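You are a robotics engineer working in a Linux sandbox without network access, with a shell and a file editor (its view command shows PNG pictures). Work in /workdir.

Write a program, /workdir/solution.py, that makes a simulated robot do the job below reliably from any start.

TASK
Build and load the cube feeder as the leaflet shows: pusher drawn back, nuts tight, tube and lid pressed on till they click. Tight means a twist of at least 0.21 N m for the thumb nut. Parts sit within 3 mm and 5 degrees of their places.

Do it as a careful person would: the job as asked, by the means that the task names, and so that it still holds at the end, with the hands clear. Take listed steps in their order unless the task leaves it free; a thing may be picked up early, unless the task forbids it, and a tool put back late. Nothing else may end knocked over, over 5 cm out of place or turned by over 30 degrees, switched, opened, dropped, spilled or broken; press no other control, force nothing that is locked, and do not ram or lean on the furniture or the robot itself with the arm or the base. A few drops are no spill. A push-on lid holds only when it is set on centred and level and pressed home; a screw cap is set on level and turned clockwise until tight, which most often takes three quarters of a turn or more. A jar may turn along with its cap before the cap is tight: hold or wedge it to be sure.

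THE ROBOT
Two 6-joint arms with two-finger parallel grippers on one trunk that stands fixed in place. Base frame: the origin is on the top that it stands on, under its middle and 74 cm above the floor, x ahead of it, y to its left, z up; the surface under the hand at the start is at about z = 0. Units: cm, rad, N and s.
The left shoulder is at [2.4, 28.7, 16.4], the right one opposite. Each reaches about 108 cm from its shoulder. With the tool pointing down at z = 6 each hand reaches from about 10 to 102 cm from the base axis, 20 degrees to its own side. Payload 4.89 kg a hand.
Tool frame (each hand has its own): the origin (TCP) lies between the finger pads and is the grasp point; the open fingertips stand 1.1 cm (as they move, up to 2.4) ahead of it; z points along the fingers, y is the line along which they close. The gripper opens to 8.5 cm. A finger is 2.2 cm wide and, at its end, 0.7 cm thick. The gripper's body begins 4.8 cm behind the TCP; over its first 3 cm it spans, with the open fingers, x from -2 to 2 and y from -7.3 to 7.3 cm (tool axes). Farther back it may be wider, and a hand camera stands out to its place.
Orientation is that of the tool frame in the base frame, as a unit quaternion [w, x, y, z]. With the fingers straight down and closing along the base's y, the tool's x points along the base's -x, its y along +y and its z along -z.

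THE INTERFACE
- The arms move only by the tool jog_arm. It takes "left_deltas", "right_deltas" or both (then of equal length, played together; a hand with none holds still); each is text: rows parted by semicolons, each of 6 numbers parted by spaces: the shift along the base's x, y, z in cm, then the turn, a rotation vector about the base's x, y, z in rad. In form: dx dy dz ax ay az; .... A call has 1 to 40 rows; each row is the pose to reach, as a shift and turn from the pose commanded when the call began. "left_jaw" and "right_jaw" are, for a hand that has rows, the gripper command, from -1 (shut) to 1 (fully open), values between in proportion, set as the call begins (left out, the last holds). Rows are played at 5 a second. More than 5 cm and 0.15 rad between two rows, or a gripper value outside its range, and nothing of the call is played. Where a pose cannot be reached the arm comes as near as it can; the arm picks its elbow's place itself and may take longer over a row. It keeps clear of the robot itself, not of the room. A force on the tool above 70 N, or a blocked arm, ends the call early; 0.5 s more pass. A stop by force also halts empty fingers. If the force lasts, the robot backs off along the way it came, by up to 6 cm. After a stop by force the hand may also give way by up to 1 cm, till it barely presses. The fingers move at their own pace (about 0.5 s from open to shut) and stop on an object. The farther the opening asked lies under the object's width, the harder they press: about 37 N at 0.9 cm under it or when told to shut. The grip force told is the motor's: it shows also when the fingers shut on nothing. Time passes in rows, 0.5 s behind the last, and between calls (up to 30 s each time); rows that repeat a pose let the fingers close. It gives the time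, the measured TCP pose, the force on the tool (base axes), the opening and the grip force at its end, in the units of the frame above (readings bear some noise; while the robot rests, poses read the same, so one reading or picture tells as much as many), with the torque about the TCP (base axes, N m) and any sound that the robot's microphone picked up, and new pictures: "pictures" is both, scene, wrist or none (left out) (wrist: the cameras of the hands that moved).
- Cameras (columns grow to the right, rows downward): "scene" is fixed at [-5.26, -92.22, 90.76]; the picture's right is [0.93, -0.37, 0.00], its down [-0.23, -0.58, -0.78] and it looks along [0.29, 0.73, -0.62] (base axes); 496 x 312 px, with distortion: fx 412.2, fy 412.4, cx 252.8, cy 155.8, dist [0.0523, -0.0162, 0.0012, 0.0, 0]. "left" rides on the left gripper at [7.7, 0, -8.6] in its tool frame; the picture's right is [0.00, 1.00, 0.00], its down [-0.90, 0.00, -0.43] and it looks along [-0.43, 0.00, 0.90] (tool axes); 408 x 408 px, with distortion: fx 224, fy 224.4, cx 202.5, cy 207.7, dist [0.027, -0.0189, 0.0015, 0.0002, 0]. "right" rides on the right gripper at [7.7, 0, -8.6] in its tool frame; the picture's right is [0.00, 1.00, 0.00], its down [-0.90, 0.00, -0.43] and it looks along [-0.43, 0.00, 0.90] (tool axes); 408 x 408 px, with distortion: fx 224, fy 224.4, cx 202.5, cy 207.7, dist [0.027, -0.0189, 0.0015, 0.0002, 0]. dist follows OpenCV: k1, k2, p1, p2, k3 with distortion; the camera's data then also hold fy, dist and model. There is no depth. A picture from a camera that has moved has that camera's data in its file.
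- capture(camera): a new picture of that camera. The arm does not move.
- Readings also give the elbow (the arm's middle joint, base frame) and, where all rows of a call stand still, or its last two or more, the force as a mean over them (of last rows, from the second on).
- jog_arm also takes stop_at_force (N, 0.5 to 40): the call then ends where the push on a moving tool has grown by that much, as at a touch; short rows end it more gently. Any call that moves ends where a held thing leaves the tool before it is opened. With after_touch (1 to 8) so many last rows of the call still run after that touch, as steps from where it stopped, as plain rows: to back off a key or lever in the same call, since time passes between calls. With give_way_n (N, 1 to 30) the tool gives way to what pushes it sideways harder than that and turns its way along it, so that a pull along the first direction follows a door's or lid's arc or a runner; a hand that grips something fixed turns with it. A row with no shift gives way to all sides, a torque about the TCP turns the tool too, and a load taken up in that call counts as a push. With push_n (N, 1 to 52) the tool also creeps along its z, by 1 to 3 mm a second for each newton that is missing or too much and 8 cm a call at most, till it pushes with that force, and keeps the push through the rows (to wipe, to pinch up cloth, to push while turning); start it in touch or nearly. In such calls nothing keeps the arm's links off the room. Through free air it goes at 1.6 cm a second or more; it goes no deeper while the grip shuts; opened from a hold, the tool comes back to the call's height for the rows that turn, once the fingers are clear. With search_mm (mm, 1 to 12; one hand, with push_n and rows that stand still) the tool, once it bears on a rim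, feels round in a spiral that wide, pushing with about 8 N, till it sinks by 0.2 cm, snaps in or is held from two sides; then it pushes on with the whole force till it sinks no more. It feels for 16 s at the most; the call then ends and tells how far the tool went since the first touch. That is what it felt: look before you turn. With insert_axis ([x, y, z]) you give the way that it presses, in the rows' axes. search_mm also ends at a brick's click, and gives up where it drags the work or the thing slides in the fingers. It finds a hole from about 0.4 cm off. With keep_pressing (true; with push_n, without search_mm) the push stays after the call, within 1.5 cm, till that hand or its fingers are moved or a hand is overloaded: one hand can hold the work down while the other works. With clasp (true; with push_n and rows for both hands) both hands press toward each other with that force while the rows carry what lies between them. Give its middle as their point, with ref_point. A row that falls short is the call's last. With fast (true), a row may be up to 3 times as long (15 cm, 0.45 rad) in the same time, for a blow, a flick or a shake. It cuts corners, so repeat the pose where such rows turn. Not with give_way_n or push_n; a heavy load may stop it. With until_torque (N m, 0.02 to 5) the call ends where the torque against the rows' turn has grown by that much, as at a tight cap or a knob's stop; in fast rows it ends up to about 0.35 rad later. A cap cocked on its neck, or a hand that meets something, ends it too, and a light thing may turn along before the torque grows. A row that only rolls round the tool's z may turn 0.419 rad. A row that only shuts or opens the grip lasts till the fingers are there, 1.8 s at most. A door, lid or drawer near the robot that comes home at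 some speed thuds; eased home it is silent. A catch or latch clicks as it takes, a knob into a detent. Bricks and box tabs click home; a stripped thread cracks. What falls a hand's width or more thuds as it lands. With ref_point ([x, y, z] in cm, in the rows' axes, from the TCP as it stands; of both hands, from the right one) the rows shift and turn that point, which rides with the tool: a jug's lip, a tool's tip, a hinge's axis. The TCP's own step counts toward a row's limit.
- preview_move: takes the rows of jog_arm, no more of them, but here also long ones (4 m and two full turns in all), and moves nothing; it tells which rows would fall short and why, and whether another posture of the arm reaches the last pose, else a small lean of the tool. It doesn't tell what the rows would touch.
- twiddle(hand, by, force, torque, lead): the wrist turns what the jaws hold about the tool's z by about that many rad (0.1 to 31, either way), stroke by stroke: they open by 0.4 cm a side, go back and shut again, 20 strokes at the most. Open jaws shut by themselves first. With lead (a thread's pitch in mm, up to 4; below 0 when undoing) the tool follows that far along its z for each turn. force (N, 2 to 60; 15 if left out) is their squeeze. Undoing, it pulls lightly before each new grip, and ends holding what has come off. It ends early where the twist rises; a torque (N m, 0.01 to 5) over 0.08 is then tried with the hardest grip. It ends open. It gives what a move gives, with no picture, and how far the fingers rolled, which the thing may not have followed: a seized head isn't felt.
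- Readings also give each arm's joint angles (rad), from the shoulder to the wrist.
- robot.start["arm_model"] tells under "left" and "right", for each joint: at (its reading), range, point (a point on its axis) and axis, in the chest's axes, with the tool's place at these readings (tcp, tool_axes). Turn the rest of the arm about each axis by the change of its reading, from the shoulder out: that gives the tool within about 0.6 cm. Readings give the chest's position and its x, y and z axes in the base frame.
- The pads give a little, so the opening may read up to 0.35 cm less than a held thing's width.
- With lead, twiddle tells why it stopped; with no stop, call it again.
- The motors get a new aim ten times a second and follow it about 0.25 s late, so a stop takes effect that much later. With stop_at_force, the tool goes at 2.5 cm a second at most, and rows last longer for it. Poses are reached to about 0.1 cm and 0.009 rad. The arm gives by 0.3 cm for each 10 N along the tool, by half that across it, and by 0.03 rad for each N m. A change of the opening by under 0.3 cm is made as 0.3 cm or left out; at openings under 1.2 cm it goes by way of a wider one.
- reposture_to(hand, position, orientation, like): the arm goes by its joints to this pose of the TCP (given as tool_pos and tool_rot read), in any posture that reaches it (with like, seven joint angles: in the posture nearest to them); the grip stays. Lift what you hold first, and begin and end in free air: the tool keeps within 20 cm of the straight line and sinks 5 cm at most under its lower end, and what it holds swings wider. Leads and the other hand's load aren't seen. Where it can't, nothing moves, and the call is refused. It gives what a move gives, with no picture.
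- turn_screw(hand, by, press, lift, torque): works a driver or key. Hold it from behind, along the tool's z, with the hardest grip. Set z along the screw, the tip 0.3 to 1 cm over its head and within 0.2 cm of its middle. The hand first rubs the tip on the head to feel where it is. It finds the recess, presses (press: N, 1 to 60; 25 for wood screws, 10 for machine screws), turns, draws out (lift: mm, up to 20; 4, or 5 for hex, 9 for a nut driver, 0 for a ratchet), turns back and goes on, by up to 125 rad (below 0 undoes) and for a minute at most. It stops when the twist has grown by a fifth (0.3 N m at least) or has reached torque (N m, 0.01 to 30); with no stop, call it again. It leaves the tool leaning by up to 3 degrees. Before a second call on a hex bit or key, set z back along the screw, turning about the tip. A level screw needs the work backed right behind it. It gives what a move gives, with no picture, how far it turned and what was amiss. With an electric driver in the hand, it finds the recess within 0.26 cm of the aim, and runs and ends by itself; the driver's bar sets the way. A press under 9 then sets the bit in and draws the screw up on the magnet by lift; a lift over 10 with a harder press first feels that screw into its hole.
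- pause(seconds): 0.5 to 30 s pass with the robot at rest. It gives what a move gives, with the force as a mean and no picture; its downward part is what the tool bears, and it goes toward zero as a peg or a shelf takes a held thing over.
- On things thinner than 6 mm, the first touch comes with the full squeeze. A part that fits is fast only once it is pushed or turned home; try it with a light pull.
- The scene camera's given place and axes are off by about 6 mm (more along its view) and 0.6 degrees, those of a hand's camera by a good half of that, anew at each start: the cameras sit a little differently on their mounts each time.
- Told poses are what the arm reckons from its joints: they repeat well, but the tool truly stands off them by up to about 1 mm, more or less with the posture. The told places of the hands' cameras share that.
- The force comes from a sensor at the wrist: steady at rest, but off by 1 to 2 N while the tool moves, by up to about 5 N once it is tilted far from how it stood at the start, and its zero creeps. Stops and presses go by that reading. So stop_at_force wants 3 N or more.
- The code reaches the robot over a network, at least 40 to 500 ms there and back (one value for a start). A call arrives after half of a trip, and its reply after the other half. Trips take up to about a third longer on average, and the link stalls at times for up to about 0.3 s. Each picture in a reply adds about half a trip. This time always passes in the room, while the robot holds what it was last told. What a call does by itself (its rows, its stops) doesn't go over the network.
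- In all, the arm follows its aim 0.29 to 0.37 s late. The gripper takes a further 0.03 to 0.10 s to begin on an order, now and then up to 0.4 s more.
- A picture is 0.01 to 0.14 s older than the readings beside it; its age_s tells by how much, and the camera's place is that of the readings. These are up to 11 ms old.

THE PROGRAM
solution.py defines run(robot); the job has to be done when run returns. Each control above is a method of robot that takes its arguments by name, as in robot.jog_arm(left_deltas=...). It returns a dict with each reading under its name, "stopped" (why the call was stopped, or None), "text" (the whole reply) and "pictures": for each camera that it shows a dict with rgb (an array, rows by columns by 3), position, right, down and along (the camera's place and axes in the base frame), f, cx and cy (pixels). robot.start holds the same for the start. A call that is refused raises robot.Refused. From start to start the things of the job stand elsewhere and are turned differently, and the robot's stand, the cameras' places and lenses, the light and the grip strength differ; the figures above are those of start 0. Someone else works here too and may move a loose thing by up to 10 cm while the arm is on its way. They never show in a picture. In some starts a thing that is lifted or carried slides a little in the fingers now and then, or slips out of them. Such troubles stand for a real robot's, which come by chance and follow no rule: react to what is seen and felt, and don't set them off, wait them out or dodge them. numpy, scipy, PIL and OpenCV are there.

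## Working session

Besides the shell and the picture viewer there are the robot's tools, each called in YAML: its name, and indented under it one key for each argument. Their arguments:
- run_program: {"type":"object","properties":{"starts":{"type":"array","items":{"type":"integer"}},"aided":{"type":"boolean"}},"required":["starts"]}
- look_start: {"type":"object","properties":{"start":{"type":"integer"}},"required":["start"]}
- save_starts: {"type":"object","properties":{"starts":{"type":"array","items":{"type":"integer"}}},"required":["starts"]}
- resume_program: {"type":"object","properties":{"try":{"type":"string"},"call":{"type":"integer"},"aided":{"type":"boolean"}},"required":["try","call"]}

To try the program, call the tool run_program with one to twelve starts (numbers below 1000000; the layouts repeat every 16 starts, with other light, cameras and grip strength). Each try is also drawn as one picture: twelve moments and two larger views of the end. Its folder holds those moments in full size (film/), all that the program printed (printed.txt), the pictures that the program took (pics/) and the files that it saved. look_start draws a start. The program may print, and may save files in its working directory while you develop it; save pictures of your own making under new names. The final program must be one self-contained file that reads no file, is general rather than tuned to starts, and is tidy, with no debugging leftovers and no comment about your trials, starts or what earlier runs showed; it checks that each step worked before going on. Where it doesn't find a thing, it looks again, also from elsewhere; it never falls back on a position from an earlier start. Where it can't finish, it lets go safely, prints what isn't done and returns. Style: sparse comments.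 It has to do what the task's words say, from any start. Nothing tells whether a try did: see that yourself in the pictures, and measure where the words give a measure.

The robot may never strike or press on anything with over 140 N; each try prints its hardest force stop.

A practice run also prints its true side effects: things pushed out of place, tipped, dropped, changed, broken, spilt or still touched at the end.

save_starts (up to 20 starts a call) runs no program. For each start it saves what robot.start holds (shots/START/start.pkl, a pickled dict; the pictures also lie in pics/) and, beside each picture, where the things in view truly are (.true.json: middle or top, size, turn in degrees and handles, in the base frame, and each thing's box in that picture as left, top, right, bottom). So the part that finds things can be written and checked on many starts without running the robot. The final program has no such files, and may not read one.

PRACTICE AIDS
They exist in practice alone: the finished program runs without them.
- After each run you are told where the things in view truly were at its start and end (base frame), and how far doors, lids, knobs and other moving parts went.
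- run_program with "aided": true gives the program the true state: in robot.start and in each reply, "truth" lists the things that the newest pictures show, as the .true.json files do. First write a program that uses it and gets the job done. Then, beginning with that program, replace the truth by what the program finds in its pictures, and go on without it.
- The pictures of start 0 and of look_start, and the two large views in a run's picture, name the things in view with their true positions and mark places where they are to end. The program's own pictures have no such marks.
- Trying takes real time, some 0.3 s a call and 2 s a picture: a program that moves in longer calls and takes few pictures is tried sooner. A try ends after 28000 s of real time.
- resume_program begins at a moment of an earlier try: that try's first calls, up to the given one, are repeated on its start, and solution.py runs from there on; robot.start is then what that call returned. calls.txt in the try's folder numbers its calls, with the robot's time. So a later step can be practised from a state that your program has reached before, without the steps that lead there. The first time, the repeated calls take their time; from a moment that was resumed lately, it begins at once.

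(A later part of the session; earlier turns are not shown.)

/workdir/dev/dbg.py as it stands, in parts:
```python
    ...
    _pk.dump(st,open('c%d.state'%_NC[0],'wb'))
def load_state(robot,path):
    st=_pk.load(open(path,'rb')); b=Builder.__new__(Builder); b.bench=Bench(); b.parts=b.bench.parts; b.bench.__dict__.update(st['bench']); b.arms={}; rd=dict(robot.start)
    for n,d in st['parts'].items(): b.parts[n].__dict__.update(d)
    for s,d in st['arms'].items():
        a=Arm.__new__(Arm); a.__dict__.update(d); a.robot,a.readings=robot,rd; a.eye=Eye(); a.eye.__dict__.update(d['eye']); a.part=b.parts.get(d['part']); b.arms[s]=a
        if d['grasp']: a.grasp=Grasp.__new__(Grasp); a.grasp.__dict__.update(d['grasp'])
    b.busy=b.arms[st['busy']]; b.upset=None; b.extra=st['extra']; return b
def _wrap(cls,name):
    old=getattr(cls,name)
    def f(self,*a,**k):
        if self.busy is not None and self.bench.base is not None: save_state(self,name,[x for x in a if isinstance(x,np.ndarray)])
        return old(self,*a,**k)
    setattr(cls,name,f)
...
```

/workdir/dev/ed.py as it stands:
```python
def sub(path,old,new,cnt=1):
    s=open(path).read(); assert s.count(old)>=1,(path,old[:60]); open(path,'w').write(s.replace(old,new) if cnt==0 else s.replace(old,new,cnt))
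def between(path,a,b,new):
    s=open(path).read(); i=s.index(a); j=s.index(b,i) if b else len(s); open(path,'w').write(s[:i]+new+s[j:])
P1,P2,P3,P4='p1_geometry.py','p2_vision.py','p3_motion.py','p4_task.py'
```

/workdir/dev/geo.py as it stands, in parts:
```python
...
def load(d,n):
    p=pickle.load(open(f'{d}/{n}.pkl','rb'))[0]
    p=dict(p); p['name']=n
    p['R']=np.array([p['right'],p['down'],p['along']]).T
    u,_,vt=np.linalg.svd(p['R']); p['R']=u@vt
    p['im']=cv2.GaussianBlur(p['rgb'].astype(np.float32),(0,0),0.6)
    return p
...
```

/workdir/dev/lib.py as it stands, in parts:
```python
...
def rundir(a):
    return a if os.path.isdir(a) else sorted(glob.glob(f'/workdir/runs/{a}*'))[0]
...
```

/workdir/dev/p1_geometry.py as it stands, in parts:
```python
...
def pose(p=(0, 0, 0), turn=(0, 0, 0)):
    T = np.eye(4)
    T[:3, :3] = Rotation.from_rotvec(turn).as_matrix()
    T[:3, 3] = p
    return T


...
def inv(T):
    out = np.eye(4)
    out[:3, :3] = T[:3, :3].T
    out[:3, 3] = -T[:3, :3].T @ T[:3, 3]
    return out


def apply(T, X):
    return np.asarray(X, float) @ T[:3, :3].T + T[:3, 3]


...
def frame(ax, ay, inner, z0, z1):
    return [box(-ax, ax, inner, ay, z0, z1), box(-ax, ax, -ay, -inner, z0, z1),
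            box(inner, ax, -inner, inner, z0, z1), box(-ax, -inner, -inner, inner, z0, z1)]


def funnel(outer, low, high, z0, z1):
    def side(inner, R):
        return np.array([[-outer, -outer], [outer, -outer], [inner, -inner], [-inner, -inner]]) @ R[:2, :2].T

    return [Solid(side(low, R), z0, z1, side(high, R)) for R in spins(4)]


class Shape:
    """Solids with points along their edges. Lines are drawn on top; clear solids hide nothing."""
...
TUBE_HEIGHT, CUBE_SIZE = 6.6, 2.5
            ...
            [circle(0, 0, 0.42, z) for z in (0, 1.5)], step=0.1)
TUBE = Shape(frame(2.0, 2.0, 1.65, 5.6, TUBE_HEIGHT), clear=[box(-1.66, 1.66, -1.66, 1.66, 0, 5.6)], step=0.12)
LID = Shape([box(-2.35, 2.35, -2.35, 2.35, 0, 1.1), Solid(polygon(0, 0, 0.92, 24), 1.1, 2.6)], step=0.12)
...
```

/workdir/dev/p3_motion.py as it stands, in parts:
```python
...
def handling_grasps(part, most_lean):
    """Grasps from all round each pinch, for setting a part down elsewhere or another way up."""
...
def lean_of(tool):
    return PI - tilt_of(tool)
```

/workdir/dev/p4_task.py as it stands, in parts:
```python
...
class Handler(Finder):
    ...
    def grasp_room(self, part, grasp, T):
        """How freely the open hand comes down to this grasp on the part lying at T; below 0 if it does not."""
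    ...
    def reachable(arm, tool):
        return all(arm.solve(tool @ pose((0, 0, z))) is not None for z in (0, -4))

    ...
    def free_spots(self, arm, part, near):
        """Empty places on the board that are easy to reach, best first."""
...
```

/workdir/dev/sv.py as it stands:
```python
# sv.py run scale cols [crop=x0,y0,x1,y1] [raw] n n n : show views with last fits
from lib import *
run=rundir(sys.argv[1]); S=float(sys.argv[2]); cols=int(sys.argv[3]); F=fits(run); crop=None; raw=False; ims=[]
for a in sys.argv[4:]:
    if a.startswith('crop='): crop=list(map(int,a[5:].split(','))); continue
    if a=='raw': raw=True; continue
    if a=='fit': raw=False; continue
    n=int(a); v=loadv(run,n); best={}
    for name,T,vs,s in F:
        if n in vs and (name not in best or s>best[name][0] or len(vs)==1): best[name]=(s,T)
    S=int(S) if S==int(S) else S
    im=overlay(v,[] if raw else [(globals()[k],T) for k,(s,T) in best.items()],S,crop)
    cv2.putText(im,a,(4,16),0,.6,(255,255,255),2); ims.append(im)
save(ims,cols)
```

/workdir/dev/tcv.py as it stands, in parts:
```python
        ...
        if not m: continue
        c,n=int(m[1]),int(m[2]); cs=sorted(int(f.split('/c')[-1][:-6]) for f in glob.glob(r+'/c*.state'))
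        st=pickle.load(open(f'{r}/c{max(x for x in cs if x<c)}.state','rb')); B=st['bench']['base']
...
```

```bash
cd /workdir/dev; cat tfun.py; grep -n "tube" ../runs/021_start12/log.txt | cut -c1-200; echo; grep -n "tube" ../runs/021_start14/log.txt | cut -c1-200
```

```text
from lib import *
import re
from scipy.optimize import minimize
sets=[]
for r in sorted(glob.glob('/workdir/runs/021_*')+glob.glob('/workdir/runs/019_*')):
    F=fits(r)
    for l in open(r+'/log.txt'):
        m=re.match(r'\[c(\d+) v(\d+) .*(examined|confirm) tube',l)
        if m:
            n=int(m[2]); T=max([(s,T) for k,T,vs,s in F if k=='TUBE' and vs==[n-1,n]],key=lambda f:f[0])[1]
            P=kit_parts()['tube']; T=P.most_upright(T); c=apply(T,(0,0,6.1)); T=placed(rot_z(yaw_of(T)),c-6.1*UP)
            if len([s for s in sets if s[3]==r])<2: sets.append(([loadv(r,n-1),loadv(r,n)],T,m[3],r))
print(len(sets))
def mk(p): return Shape(funnel(p[0],p[1],p[2],6.6-p[3],6.6),step=0.2)
def ev(p,reach=(2,1.5,1.2)):
    sh=mk(p); out=[]
    for vs,T,_,_ in sets:
        A=align(sh,T,vs,reach,(1,1,1,1e-3,1e-3,1)); out.append((support(sh,A,vs),A))
    return out
p=np.array([2,1.42,1.65,1.0])
o=ev(p,(4,3,2,1.5)); sets=[(s[0],A,*s[2:]) for s,(_,A) in zip(sets,o)]
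for it in range(2):
    for k,d in((1,.04),(2,.04),(3,.07),(0,.02)):
        res=[(np.mean([s for s,_ in ev(p+j*d*np.eye(4)[k],(1.5,1.2))]),j) for j in(-2,-1,0,1,2)]; p=p+max(res)[1]*d*np.eye(4)[k]
    print(p,max(res))
sh=mk(p)
for (vs,T,k,r),(s,A) in zip(sets,ev(p)):
    B=align(sh,A,vs,(2,1.5,1.2)); print(r[-8:],k,round(s,2),round(A[2,3],2),'free tilt',round(np.degrees(tilt_of(B)),1))
7:[c31 v13 60s] sighted tube False [(0.64, [47.9, -15.3, 5.0], 12)]
79:[c193 v44 386s] examined tube right 0.61 [ 46.91 -15.13   4.71] [69.7 11.7]
80:[c195 v45 390s] above tube 0.52 [ 0.07 -0.02 -0.01] lean 12 depth 1.0 w 4.0
81:[c198 v45 395s] gripped tube 4.0 30.9 [ 0.1 -0.5 -0.3]
82:[c201 v46 398s] in hand tube (0.47, [-0.0, 0.12, -0.06], 0) (0.57, [-0.76, -0.04, 0.89], -6)
83:[c203 v46 402s] set down tube [ 0.03  0.03 -0.59]
84:[c209 v48 409s] examined tube right 0.66 [ 30.58 -14.55   4.6 ] [59.4  7.8]
85:[c211 v49 413s] above tube 0.54 [ 0.07 -0.06 -0.  ] lean 8 depth 1.0 w 4.0
86:[c214 v49 418s] gripped tube 4.0 31.0 [ 0.3 -0.6  2.5]
87:[c217 v50 421s] in hand tube (0.62, [-0.0, 0.1, -0.09], 0) (0.59, [-0.47, -0.06, 0.73], 1)
88:[c218 v50 424s] set down tube [ 0.03 -0.02  0.02]
89:[c224 v52 431s] examined tube right 0.66 [ 30.92 -14.79   4.6 ] [59.3  7. ]
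90:[c226 v53 434s] above tube 0.59 [ 0.11 -0.08 -0.  ] lean 7 depth 1.0 w 4.0
91:[c229 v53 439s] gripped tube 4.0 30.6 [ 0.4 -1.  -0.5]
92:[c232 v54 442s] in hand tube (0.66, [-0.0, 0.11, -0.02], 0) (0.6, [-0.49, -0.06, 0.78], 0)
93:[c233 v54 445s] set down tube [0.03 0.   0.02]
94:[c239 v56 452s] examined tube right 0.67 [ 30.8  -14.8    4.62] [59.2  7.3]
95:[c241 v57 456s] above tube 0.58 [ 0.14 -0.08 -0.  ] lean 7 depth 1.0 w 4.0
96:[c245 v57 461s] gripped tube 4.0 31.0 [ 0.4 -0.5 -0.3]
97:[c248 v58 464s] in hand tube (0.31, [0.0, 0.09, -0.01], 0) (0.58, [-0.83, -0.06, 0.79], 0)
98:[c249 v58 468s] set down tube [ 0.09 -0.01  0.03]
99:[c255 v60 474s] examined tube right 0.7 [ 31.43 -15.01   4.56] [60.   0.2]
100:[c257 v61 477s] above tube 0.73 [ 0.03 -0.01  0.01] lean 0 depth 0.9 w 4.0
101:[c260 v61 482s] gripped tube 4.0 31.4 [-0.2 -0.4 -0.5]
102:[c263 v62 487s] in hand tube (0.68, [0.0, 0.08, -0.05], 0) (0.62, [-0.4, -0.08, 0.7], 1)
112:[c277 v64 507s] confirm tube 0.71 0.54 [-0.12 -0.06  0.12] [0.2 1.6]
113:[c277 v64 507s] tracked tube 0.59 [0.15 0.01 0.  ] 1.3
123:[c295 v71 532s] tracked tube 0.75 [-0.01 -0.04  0.  ] -0.0
133:[c323 v78 568s] tracked tube 0.77 [-0.1   0.07  0.  ] 0.4
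142:[c348 v85 599s] tracked tube 0.78 [ 0. -0.  0.] 0.0
151:[c372 v92 633s] tracked tube 0.85 [ 0.11 -0.08  0.  ] -0.1

7:[c31 v13 60s] sighted tube False [(0.66, [41.6, -14.5, 4.6], 2)]
83:[c228 v49 424s] examined tube right 0.64 [ 41.79 -14.31   4.65] [74.7  6.9]
84:[c230 v50 427s] above tube 0.67 [ 0.06 -0.14 -0.01] lean 7 depth 1.0 w 4.0
85:[c234 v50 433s] gripped tube 3.99 32.2 [-0.2 -0.5  0.9]
86:[c237 v51 436s] in hand tube (0.59, [0.0, -0.01, 0.06], 0) (0.69, [0.12, -0.01, -0.08], 0)
87:[c238 v51 439s] set down tube [ 0.01 -0.05  0.02]
88:[c244 v53 445s] examined tube right 0.66 [ 43.49 -18.3    4.66] [60.   6.3]
89:[c246 v54 449s] above tube 0.66 [ 0.29 -0.22 -0.01] lean 6 depth 1.0 w 4.0
90:[c250 v54 455s] gripped tube 3.99 31.9 [-0.4 -0.3  1.5]
91:[c253 v55 458s] in hand tube (0.68, [0.0, 0.0, -0.05], 0) (0.68, [0.03, 0.0, -0.09], 0)
92:[c254 v55 461s] set down tube [-0.03 -0.06  0.  ]
93:[c260 v57 468s] examined tube right 0.69 [ 43.57 -18.42   4.6 ] [60.2  3.6]
94:[c262 v58 471s] above tube 0.5 [ 0.15 -0.1   0.01] lean 0 depth 0.9 w 4.0
95:[c265 v58 477s] gripped tube 3.99 31.8 [ 0.  -0.6  0.8]
96:[c268 v59 481s] in hand tube (0.32, [0.0, 0.03, -0.03], 0) (0.6, [-0.73, -0.11, 0.7], 1)
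103:[c274 v59 492s] TROUBLE the tube did not click
104:[c278 v60 498s] in hand tube (0.04, [0.0, -0.03, 0.14], 0) (0.59, [1.23, 0.0, 0.16], 42)
105:[c279 v60 500s] set down tube [-0.01 -0.04 -0.66]
107:[c284 v61 514s] doubtful tube 0.17
108:[c284 v61 514s] sighted tube False [(0.62, [26.2, 13.8, 4.2], 18)]
109:[c288 v63 519s] examined tube left 0.68 [25.57 14.65  4.57] [50.1 11.2]
110:[c290 v64 524s] above tube 0.46 [ 0.   -0.09  0.  ] lean 11 depth 1.0 w 4.0
111:[c293 v64 529s] gripped tube 4.03 31.8 [0.1 0.2 1.5]
112:[c296 v65 532s] in hand tube (0.47, [-0.0, 0.03, -0.15], 0) (0.58, [-0.52, 0.03, -0.03], -11)
113:[c298 v65 535s] set down tube [ 0.05 -0.02  0.14]
114:[c304 v67 542s] examined tube left 0.65 [26.27 14.66  4.6 ] [59.4  8.7]
115:[c306 v68 546s] above tube 0.51 [ 0.06 -0.11 -0.  ] lean 9 depth 1.0 w 4.0
116:[c313 v68 555s] gripped tube 3.99 31.8 [0.5 0.4 0.6]
117:[c316 v69 558s] in hand tube (0.53, [0.0, 0.02, -0.03], 0) (0.64, [-0.04, 0.02, -0.07], -3)
118:[c317 v69 561s] set down tube [ 0.03 -0.04  0.26]
119:[c323 v71 568s] examined tube left 0.7 [26.84 13.9   4.63] [60.2  2.9]
120:[c325 v72 571s] above tube 0.54 [ 0.08 -0.1   0.01] lean 0 depth 0.9 w 4.0
121:[c328 v72 576s] gripped tube 3.99 31.8 [-0.1  0.   0.7]
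122:[c331 v73 580s] in hand tube (0.33, [0.0, 0.03, 0.03], 0) (0.57, [-0.58, -0.1, 0.69], 1)
129:[c337 v73 591s] TROUBLE the tube did not click
130:[c341 v74 597s] in hand tube (-0.02, [0.0, 0.09, -0.08], 0) (0.75, [1.17, -0.0, -0.47], 45)
131:[c342 v74 599s] set down tube [ 0.03  0.02 -0.62]
133:[c346 v75 604s] doubtful tube 0.07
134:[c346 v75 604s] sighted tube False [(0.61, [26.1, 14.2, 4.2], 18)]
135:[c350 v77 609s] sighted tube False [(0.66, [25.0, 15.0, 4.7], 19)]
136:[c354 v79 615s] examined tube left 0.65 [25.63 14.55  4.56] [51.2  7.1]
137:[c356 v80 621s] above tube 0.63 [ 0.08  0.02 -0.01] lean 7 depth 1.0 w 4.0
138:[c360 v80 627s] gripped tube 3.99 31.9 [0.1 0.4 1.1]
139:[c363 v81 629s] in hand tube (0.67, [-0.0, 0.05, -0.13], 0) (0.67, [0.07, 0.05, -0.17], 1)
140:[c364 v81 632s] set down tube [-0.   -0.02  0.03]
141:[c370 v83 641s] examined tube left 0.74 [26.49 14.1   4.61] [59.7  0.4]
142:[c372 v84 646s] above tube 0.71 [ 0.06 -0.04  0.01] lean 0 depth 0.9 w 4.0
143:[c375 v84 652s] gripped tube 3.99 31.6 [-0.2 -0.3  0.6]
144:[c378 v85 656s] in hand tube (0.65, [0.0, 0.04, 0.01], 0) (0.66, [0.11, 0.04, -0.1], 1)
151:[c389 v87 671s] confirm tube 0.78 0.69 [-0.01 -0.04  0.1 ] [ 0.5 -0.5]
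152:[c389 v87 671s] tracked tube 0.68 [-0.02 -0.01  0.  ] -0.5
162:[c408 v94 704s] tracked tube 0.83 [ 0.01 -0.03  0.  ] 0.3
172:[c432 v101 735s] tracked tube 0.79 [-0.01 -0.    0.  ] -0.2
186:[c475 v112 796s] tracked tube 0.8 [-0.01  0.01  0.  ] -0.1
195:[c499 v119 832s] tracked tube 0.92 [ 0.01 -0.01  0.  ] -0.3
```

```bash
cd /workdir/dev; cut -c1-220 ../runs/021_start13/log.txt | head -70; ls ../runs/021_start13/*.state | head -30
```

```text
[c10 v3 18s] base seen [0.82, 0.82, 0.67, 0.53]
[c20 v8 38s] calibrated right [0.76 0.69 0.68 0.71 0.72] [-0.04  -0.086  0.134] [-0.13 -0.15  0.23] 1.0003 [ 36.06 -15.84   1.2 ] [  0.04  -0.09 -89.4 ]
[c31 v13 65s] calibrated left [0.79 0.78 0.74 0.74 0.74] [ 0.083  0.186 -0.059] [-0.26  0.27  0.2 ] 1.0003 [ 36.12 -15.73   1.2 ] [  0.06  -0.06 -89.61]
[c31 v13 65s] board [ 36.15 -15.81] 0.6 leaflet [ 53.  -13.4]
[c31 v13 65s] sighted pusher False [(0.85, [43.4, -1.6, 3.7], 2), (0.76, [43.4, -1.6, 3.9], 1)]
[c31 v13 65s] sighted bridge False [(0.87, [27.3, 14.4, 1.6], 11)]
[c31 v13 65s] sighted tube False [(0.68, [48.2, -25.5, 4.7], 7)]
[c31 v13 65s] sighted lid False [(0.8, [46.5, -38.5, 2.6], 0), (0.47, [28.5, 14.8, 3.3], 81)]
[c31 v13 65s] sighted first nut False [(0.89, [36.7, 2.8, 2.0], 3), (0.86, [45.2, -14.8, 2.1], 4)]
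[c31 v13 65s] sighted second nut False [(0.86, [45.2, -14.8, 2.1], 4), (0.86, [45.2, -14.8, 2.1], 4)]
[c31 v13 65s] sighted red cube False [(0.82, [36.8, -43.4, 2.3], 3), (0.37, [29.9, 23.0, 0.8], 5)]
[c31 v13 65s] sighted yellow cube False [(0.8, [35.7, -31.0, 2.7], 6), (0.74, [35.7, -31.0, 2.6], 2)]
[c31 v13 65s] sighted green cube False [(0.8, [27.6, -42.1, 2.4], 1), (0.43, [47.8, 22.8, 1.9], 15)]
[c33 v14 85s] base 0.8 [ 0.009 -0.006 -0.   ] -0.03
[c37 v16 91s] examined pusher left 0.84 [43.38 -1.55  3.69] [68.3  0.8]
[c39 v17 95s] above pusher 0.87 [ 0.   -0.02 -0.  ] lean 0 depth 1.0 w 2.8
[c42 v17 100s] gripped pusher 2.85 36.0 [-0.2 -0.5  0.9]
[c45 v18 108s] in hand pusher (0.85, [0.0, 0.07, 0.02], 0) (0.89, [0.05, 0.06, -0.01], -1)
[c45 v18 108s] base 0.73 [ 0.005 -0.016 -0.   ] 0.14
[c50 v18 117s] lowered [0.01 0.07 0.02] [-0.1  0.5  1.2]
[c52 v18 120s] drawn back [-3.83  0.01  1.06] [-0.9 -0.8  0.2]
[c58 v20 129s] base 0.75 [-0.03   0.011  0.002] -0.1
[c58 v20 129s] confirm pusher 0.8 0.88 [ 0.01  0.07 -0.01] [0.7 0.2]
[c58 v20 129s] tracked pusher 0.78 [ 0.04 -0.02 -0.  ] 0.4
[c60 v21 133s] base 0.81 [ 0.016 -0.068 -0.   ] 0.02
[c64 v23 139s] examined bridge left 0.86 [27.23 14.42  1.78] [112.9  10.8]
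[c66 v24 143s] above bridge 0.78 [-0.    0.01  0.  ] lean 11 depth 0.6 w 4.2
[c69 v24 149s] gripped bridge 4.19 35.7 [-0.7  0.1  0.8]
[c72 v25 154s] in hand bridge (0.82, [0.0, 0.07, 0.01], 0) (0.82, [0.01, 0.06, 0.0], 0)
[c73 v25 156s] set down bridge [-0.04  0.01  1.56]
[c79 v27 163s] examined bridge left 0.86 [33.97  5.44  3.22] [59.3 11.2]
[c81 v28 167s] above bridge 0.78 [-0.    0.02 -0.01] lean 11 depth 0.6 w 4.2
[c85 v28 174s] gripped bridge 4.19 35.8 [-0.2  0.   0.7]
[c88 v29 178s] in hand bridge (0.82, [0.0, 0.0, 0.06], 0) (0.83, [0.03, 0.0, 0.03], 0)
[c89 v29 180s] set down bridge [ 0.06 -0.05  1.61]
[c95 v31 187s] examined bridge left 0.86 [34.06  5.41  3.21] [59.5 11.4]
[c97 v32 191s] above bridge 0.83 [ 0.01  0.   -0.  ] lean 11 depth 0.6 w 4.2
[c101 v32 198s] gripped bridge 4.19 36.0 [-0.2  0.2  0.9]
[c104 v33 202s] in hand bridge (0.83, [0.0, 0.09, 0.02], 0) (0.84, [0.01, 0.09, 0.02], 0)
[c105 v33 204s] set down bridge [ 0.03 -0.03  1.59]
[c111 v35 211s] examined bridge left 0.87 [34.19  5.52  3.2 ] [60.7 10.7]
[c113 v36 215s] above bridge 0.82 [0.02 0.03 0.  ] lean 10 depth 0.6 w 4.2
[c116 v36 221s] gripped bridge 4.19 35.5 [-0.6  0.2  2.8]
[c119 v37 225s] in hand bridge (0.82, [-0.0, 0.1, -0.01], 0) (0.83, [-0.03, 0.1, 0.02], 0)
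[c120 v37 227s] set down bridge [ 0.08 -0.07  1.61]
[c126 v39 234s] examined bridge left 0.86 [34.13  5.38  3.2 ] [60.9 11.5]
[c128 v40 238s] above bridge 0.8 [-0.03  0.03 -0.01] lean 11 depth 0.6 w 4.2
[c131 v40 245s] gripped bridge 4.19 35.6 [-0.4  0.1  0.8]
[c134 v41 248s] in hand bridge (0.82, [-0.0, 0.08, 0.01], 0) (0.83, [0.01, 0.08, -0.0], 0)
[c135 v41 250s] set down bridge [0.03 0.04 1.56]
[c137 v41 253s] TROUBLE the bridge lies where it cannot be taken
[c140 v42 257s] base 0.8 [-0.005  0.038  0.   ] -0.01
[c140 v42 257s] doubtful bridge 0.4
[c140 v42 257s] sighted bridge False [(0.72, [34.4, 5.4, 2.1], 169)]
[c140 v42 257s] doubtful yellow cube 0.36
[c140 v42 257s] sighted yellow cube False []
[c144 v44 263s] examined bridge left 0.85 [34.13  5.55  3.16] [60.2 11.4]
[c146 v45 267s] above bridge 0.81 [-0.03  0.03  0.  ] lean 11 depth 0.6 w 4.2
[c150 v45 274s] gripped bridge 4.19 35.4 [-0.6 -0.2  0. ]
[c153 v46 277s] in hand bridge (0.82, [-0.0, 0.08, -0.04], 0) (0.82, [-0.03, 0.08, -0.01], 0)
[c154 v46 279s] set down bridge [ 0.02 -0.03  1.54]
[c160 v48 286s] examined bridge left 0.86 [34.1   5.48  3.18] [61.1 11.3]
[c162 v49 290s] above bridge 0.82 [ 0.    0.02 -0.  ] lean 11 depth 0.6 w 4.2
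[c165 v49 296s] gripped bridge 4.19 35.6 [-0.8 -0.2  0.6]
[c168 v50 299s] in hand bridge (0.81, [0.0, 0.06, 0.05], 0) (0.83, [0.04, 0.06, 0.01], 0)
[c169 v50 301s] set down bridge [ 0.07 -0.05  1.59]
[c175 v52 308s] examined bridge left 0.87 [34.17  5.41  3.19] [60.6 11.4]
[c177 v53 313s] above bridge 0.81 [-0.01  0.02 -0.  ] lean 11 depth 0.6 w 4.2
[c180 v53 319s] gripped bridge 4.19 35.8 [-0.1  0.1  0.3]
[c183 v54 322s] in hand bridge (0.82, [-0.0, 0.06, -0.01], 0) (0.82, [-0.0, 0.06, -0.01], 0)
../runs/021_start13/c1008.state
../runs/021_start13/c1013.state
../runs/021_start13/c1014.state
../runs/021_start13/c102.state
../runs/021_start13/c1026.state
../runs/021_start13/c1044.state
../runs/021_start13/c1059.state
../runs/021_start13/c1074.state
../runs/021_start13/c1089.state
../runs/021_start13/c1094.state
../runs/021_start13/c1095.state
../runs/021_start13/c1107.state
../runs/021_start13/c1122.state
../runs/021_start13/c1137.state
../runs/021_start13/c1152.state
../runs/021_start13/c1167.state
../runs/021_start13/c117.state
../runs/021_start13/c1172.state
../runs/021_start13/c1173.state
../runs/021_start13/c1185.state
../runs/021_start13/c1202.state
../runs/021_start13/c1218.state
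../runs/021_start13/c1233.state
../runs/021_start13/c1248.state
../runs/021_start13/c1253.state
../runs/021_start13/c132.state
../runs/021_start13/c137.state
../runs/021_start13/c138.state
../runs/021_start13/c151.state
../runs/021_start13/c166.state
```

```bash
cd /workdir/dev; cut -c1-220 ../runs/021_start2/log.txt | head -64; ls ../runs/021_start2/*.state | wc -l
```

```text
[c10 v3 16s] base seen [0.71, 0.7, 0.46, 0.49]
[c20 v8 35s] calibrated right [0.81 0.73 0.75 0.7  0.73] [0.073 0.187 0.274] [-0.08 -0.11 -0.02] 0.9999 [28.76 -5.7   1.2 ] [-0.01 -0.12 26.35]
[c31 v13 61s] calibrated left [0.79 0.66 0.65 0.64 0.71] [-0.161 -0.012 -0.53 ] [-0.36 -0.08  0.18] 0.9999 [28.79 -5.6   1.2 ] [-0.03 -0.11 26.46]
[c31 v13 61s] board [37.12 -5.83] 3.1 leaflet [53.4 -4.7]
[c31 v13 61s] sighted pusher False [(0.85, [44.5, 22.0, 3.8], 2), (0.47, [43.7, 21.0, 2.7], 83)]
[c31 v13 61s] sighted bridge False [(0.77, [26.5, 18.1, 2.2], 2), (0.61, [26.6, 18.2, 1.4], 176)]
[c31 v13 61s] sighted tube False [(0.6, [46.7, -7.9, 4.5], 9)]
[c31 v13 61s] sighted lid False [(0.79, [23.6, -19.5, 2.3], 18), (0.22, [40.7, 15.6, 2.2], 84)]
[c31 v13 61s] sighted first nut False [(0.84, [40.9, 15.1, 1.8], 5), (0.82, [35.0, 12.5, 1.9], 6)]
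[c31 v13 61s] sighted second nut False [(0.82, [35.0, 12.5, 1.9], 6), (0.38, [50.6, 36.6, 1.2], 72)]
[c31 v13 61s] sighted red cube False [(0.79, [48.0, -30.7, 2.6], 2), (0.44, [34.0, 32.5, 1.7], 11)]
[c31 v13 61s] sighted yellow cube False [(0.75, [38.5, -20.7, 2.7], 3), (0.39, [26.6, 32.9, 1.6], 27)]
[c31 v13 61s] sighted green cube False [(0.8, [40.7, -28.7, 2.8], 4), (0.4, [31.3, -50.1, 2.4], 44)]
[c33 v14 82s] base 0.59 [ 0.009 -0.027 -0.   ] -0.19
[c37 v16 87s] examined pusher left 0.86 [44.44 22.08  3.69] [-37.4   0.6]
[c39 v17 90s] above pusher 0.8 [ 0.04 -0.03 -0.  ] lean 0 depth 1.0 w 2.8
[c42 v17 95s] gripped pusher 2.81 26.7 [ 0.   0.  -0.3]
[c44 v17 101s]    > jog_arm stopped in row 19 (left hand): the held thing left the tool; the commanded pose is now the measured one  [27.58 -1.65 15.57] [ 0.4  0.4 -0.6]
[c44 v17 101s] TROUBLE the left arm was stopped: stopped in row 19 (left hand): the held thing left the tool; the commanded pose is now the measured one
[c50 v19 108s] sighted pusher False [(0.82, [37.4, 9.9, 2.7], 88)]
[c52 v20 111s] base 0.66 [ 0.008  0.012 -0.   ] 0.18
[c56 v22 117s] examined pusher left 0.82 [37.32  9.9   2.62] [-20.5  89.6]
[c58 v23 124s] above pusher 0.77 [-0.02 -0.02  0.03] lean 30 depth 0.3 w 7.0
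[c61 v23 130s] gripped pusher 6.99 26.8 [ 0.4 -1.  -3. ]
[c63 v23 135s]    > jog_arm stopped in row 16 (left hand): the held thing left the tool; the commanded pose is now the measured one  [39.75  4.97  8.49] [ 0.4 -0.1 -4.6]
[c63 v23 135s] TROUBLE the left arm was stopped: stopped in row 16 (left hand): the held thing left the tool; the commanded pose is now the measured one
[c69 v25 143s] sighted pusher False [(0.82, [35.0, 5.7, 2.9], 103)]
[c71 v26 146s] base 0.69 [ 0.015 -0.011 -0.   ] -0.07
[c71 v26 146s] doubtful second nut -0.09
[c71 v26 146s] sighted second nut False [(0.84, [36.4, 15.5, 2.7], 28), (0.83, [36.4, 15.5, 2.7], 28)]
[c75 v28 153s] examined pusher left 0.83 [34.97  5.67  2.96] [ 15.  102.4]
[c79 v30 159s] examined pusher left 0.83 [34.96  5.66  2.95] [ 14.9 102.8]
[c83 v32 165s] examined pusher left 0.83 [34.96  5.68  2.95] [ 14.7 102.5]
[c87 v34 170s] examined pusher left 0.81 [34.96  5.66  3.  ] [ 15.2 102.7]
[c91 v36 176s] examined pusher left 0.83 [34.97  5.66  2.96] [ 15.  102.2]
[c91 v36 176s] TROUBLE the pusher lies where it cannot be taken
[c94 v37 183s] base 0.71 [-0.023 -0.005  0.   ] 0.02
[c98 v39 189s] examined pusher left 0.83 [34.96  5.67  2.94] [ 15. 104.]
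[c102 v41 195s] examined pusher left 0.82 [34.97  5.67  2.96] [ 14.9 103.7]
[c106 v43 200s] examined pusher left 0.82 [34.97  5.69  2.98] [ 14.8 103.9]
[c110 v45 206s] examined pusher left 0.83 [34.97  5.66  2.93] [ 15.1 103.8]
[c114 v47 212s] examined pusher left 0.83 [34.97  5.66  2.93] [ 15.1 103.8]
[c114 v47 212s] TROUBLE the pusher lies where it cannot be taken
[c117 v48 219s] base 0.7 [ 0.045 -0.023  0.   ] -0.02
[c121 v50 224s] examined pusher left 0.82 [34.97  5.66  2.94] [ 14.5 103.7]
[c125 v52 230s] examined pusher left 0.82 [34.95  5.66  2.93] [ 14.5 103.6]
[c129 v54 235s] examined pusher left 0.83 [34.97  5.65  2.89] [ 14.4 103.8]
[c133 v56 241s] examined pusher left 0.82 [34.96  5.66  2.94] [ 14.7 103.6]
[c137 v58 247s] examined pusher left 0.83 [34.96  5.66  2.94] [ 14.5 103.7]
[c137 v58 247s] TROUBLE the pusher lies where it cannot be taken
[c140 v59 252s] base 0.7 [-0.035  0.008 -0.   ] 0.01
[c144 v61 257s] examined pusher left 0.82 [34.96  5.64  2.91] [ 14.4 103.8]
[c148 v63 263s] examined pusher left 0.82 [34.96  5.65  2.91] [ 14.3 103.7]
[c152 v65 269s] examined pusher left 0.82 [34.97  5.67  2.96] [ 14.4 103.8]
[c156 v67 275s] examined pusher left 0.82 [34.97  5.65  2.94] [ 14.1 104. ]
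[c160 v69 280s] examined pusher left 0.81 [34.95  5.67  2.96] [ 14.8 103.6]
[c160 v69 280s] TROUBLE the pusher lies where it cannot be taken
[c163 v70 286s] base 0.71 [ 0.005  0.034 -0.   ] -0.02
[c167 v72 292s] examined pusher left 0.83 [34.96  5.69  2.97] [ 14.7 102.3]
[c171 v74 298s] examined pusher left 0.82 [34.95  5.67  2.98] [ 14.8 102.4]
[c175 v76 304s] examined pusher left 0.82 [34.95  5.66  2.95] [ 15.1 102.5]
[c179 v78 309s] examined pusher left 0.82 [34.97  5.66  2.96] [ 14.8 102.8]
[c183 v80 315s] examined pusher left 0.81 [34.98  5.65  2.97] [ 15.  102.7]
[c183 v80 315s] TROUBLE the pusher lies where it cannot be taken
32
```

```bash
cd /workdir/dev; python3 - <<'E'
from ed import *
sub(P1,"TUBE = Shape(frame(2.0, 2.0, 1.65, 5.6, TUBE_HEIGHT)","TUBE = Shape(funnel(2.0, 1.38, 1.65, 5.6, TUBE_HEIGHT)")
E
cat > off.py <<'E'
from lib import *
exec(open('/workdir/dev/p4_task.py').read())
import time
np.set_printoptions(suppress=True,precision=2,linewidth=170)
class FakeRobot:
    class Refused(Exception): pass
    def __init__(s):
        s.start=pickle.load(open(sorted(glob.glob('/workdir/shots/*/start.pkl'))[0],'rb'))
_d=open('/workdir/dev/dbg.py').read(); _pk=pickle
exec(_d[_d.index('def load_state'):_d.index('def _wrap')])
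def state(run,c): 
    b=load_state(FakeRobot(),f'{rundir(run)}/c{c}.state'); return b
def states(run): return sorted(int(os.path.basename(f)[1:-6]) for f in glob.glob(rundir(run)+'/c*.state'))
E
cat > t9.py <<'E'
from off import *
print(states('021_start2')[:8])
b=state('021_start2',93 if 93 in states('021_start2') else states('021_start2')[6]); p=b.parts['pusher']
print(p.pose, apply(inv(b.bench.base),p.middle))
for side in('left','right'):
    arm=b.arms[side]; n=0
    print(side,[s.round(1) for s in b.free_spots(arm,p,p.middle)])
    for g in handling_grasps(p,1.25):
        if g.play<.5:
            r=b.grasp_room(p,g,p.pose); 
            if r>0: print(g.width,g.depth,round(np.degrees(lean_of(p.pose@g.tool))),round(np.degrees(lean_of(g.tool))),round(r,2),b.reachable(arm,p.pose@g.tool))
E
python3 t9.py | head -70; python3 sv.py 021_start2 1.5 2 27 28
```

```text
[31, 43, 44, 46, 62, 63, 65, 91]Traceback (most recent call last):
  File "/workdir/dev/t9.py", line 4, in <module>
    print(p.pose, apply(inv(b.bench.base),p.middle))
                                          ^^^^^^^^
  File "<string>", line 246, in middle
  File "<string>", line 53, in apply
TypeError: 'NoneType' object is not subscriptable
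```

View /workdir/m.png

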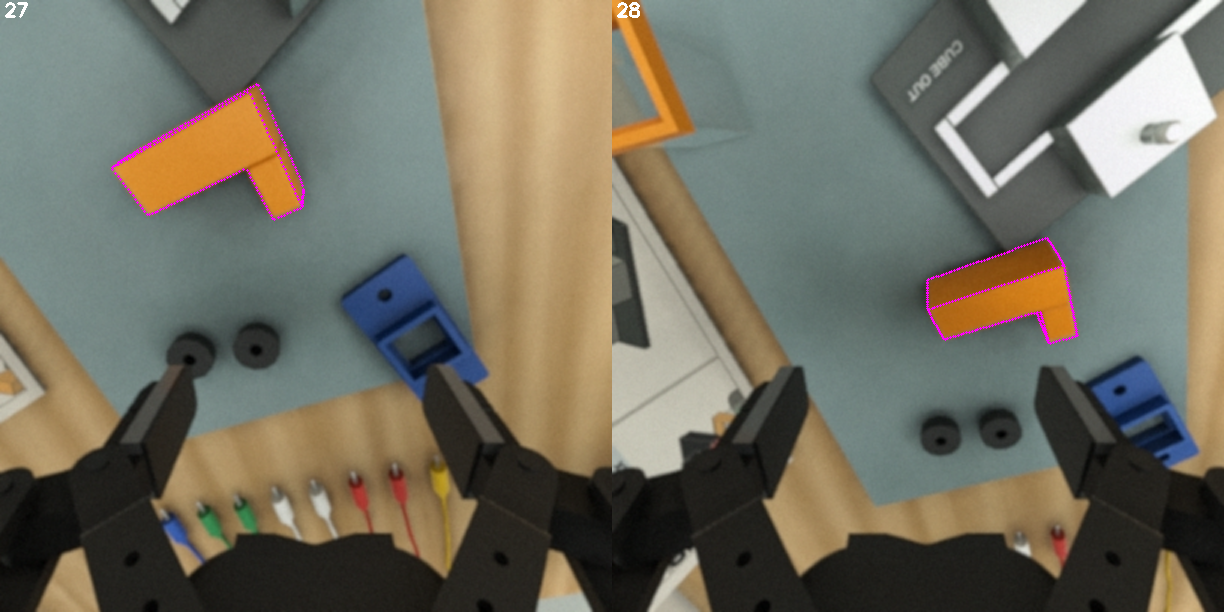

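```bash
cd /workdir/dev; sed -i "s/b=state(.*; p=/b=state('021_start2',91); p=/" t9.py; python3 t9.py | head -70
```

```text
[31, 43, 44, 46, 62, 63, 65, 91]
[[ 0.99 -0.08 -0.15 35.33]
 [ 0.13 -0.22  0.97  3.25]
 [-0.11 -0.97 -0.21  3.49]
 [ 0.    0.    0.    1.  ]] [10.52  7.38  1.75]
left [array([44. ,  5.1,  1.2]), array([39.4,  7.8,  1.2]), array([31.9,  7.4,  1.2]), array([41.3,  0.4,  1.2]), array([ 30.8, -28.7,   1.2])]
1.55 0.6 58 45 0.18 False
1.55 0.3 58 45 0.22 False
1.55 0.05 58 45 0.2 False
1.55 0.6 43 60 0.84 False
1.55 0.3 43 60 1.0 True
1.55 0.05 43 60 1.0 True
1.55 1.0 28 75 0.22 True
1.55 1.0 28 75 0.22 True
1.55 0.6 28 75 1.0 True
1.55 0.6 28 75 1.0 True
1.55 0.3 28 75 1.0 True
1.55 0.3 28 75 1.0 True
1.55 0.05 28 75 1.0 True
1.55 0.05 28 75 1.0 True
1.55 1.0 14 90 0.76 True
1.55 1.0 14 90 0.76 True
1.55 0.6 14 90 1.0 True
1.55 0.6 14 90 1.0 True
1.55 0.3 14 90 1.0 True
1.55 0.3 14 90 1.0 True
1.55 0.05 14 90 1.0 True
1.55 0.05 14 90 1.0 True
7.0 0.6 58 45 0.46 False
7.0 0.3 58 45 0.55 False
7.0 0.05 58 45 0.59 False
7.0 0.6 43 60 0.66 False
7.0 0.3 43 60 1.0 False
7.0 0.05 43 60 1.0 False
7.0 1.0 28 75 0.03 True
7.0 1.0 28 75 0.03 True
7.0 0.6 28 75 0.6 True
7.0 0.6 28 75 1.0 True
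7.0 0.3 28 75 0.77 True
7.0 0.3 28 75 1.0 True
7.0 0.05 28 75 0.92 True
7.0 0.05 28 75 1.0 True
7.0 1.0 14 90 0.54 True
7.0 1.0 14 90 0.54 True
7.0 0.6 14 90 0.88 True
7.0 0.6 14 90 0.88 True
7.0 0.3 14 90 1.0 True
7.0 0.3 14 90 1.0 True
7.0 0.05 14 90 1.0 True
7.0 0.05 14 90 1.0 True
7.0 1.0 7 105 0.73 True
7.0 1.0 7 105 0.73 True
7.0 0.6 7 105 0.74 True
7.0 0.6 7 105 0.74 True
7.0 0.3 7 105 0.89 True
7.0 0.3 7 105 0.89 True
7.0 0.05 7 105 1.0 True
7.0 0.05 7 105 1.0 True
7.0 1.0 19 120 0.35 True
7.0 1.0 19 120 0.35 True
7.0 0.6 19 120 0.84 True
7.0 0.6 19 120 0.84 True
7.0 0.3 19 120 0.85 True
7.0 0.3 19 120 0.85 True
7.0 0.05 19 120 0.86 True
7.0 0.05 19 120 0.86 True
7.0 0.6 33 135 0.14 True
7.0 0.3 33 135 0.39 True
7.0 0.05 33 135 0.53 True
2.4 1.0 26 90 0.03 False
```

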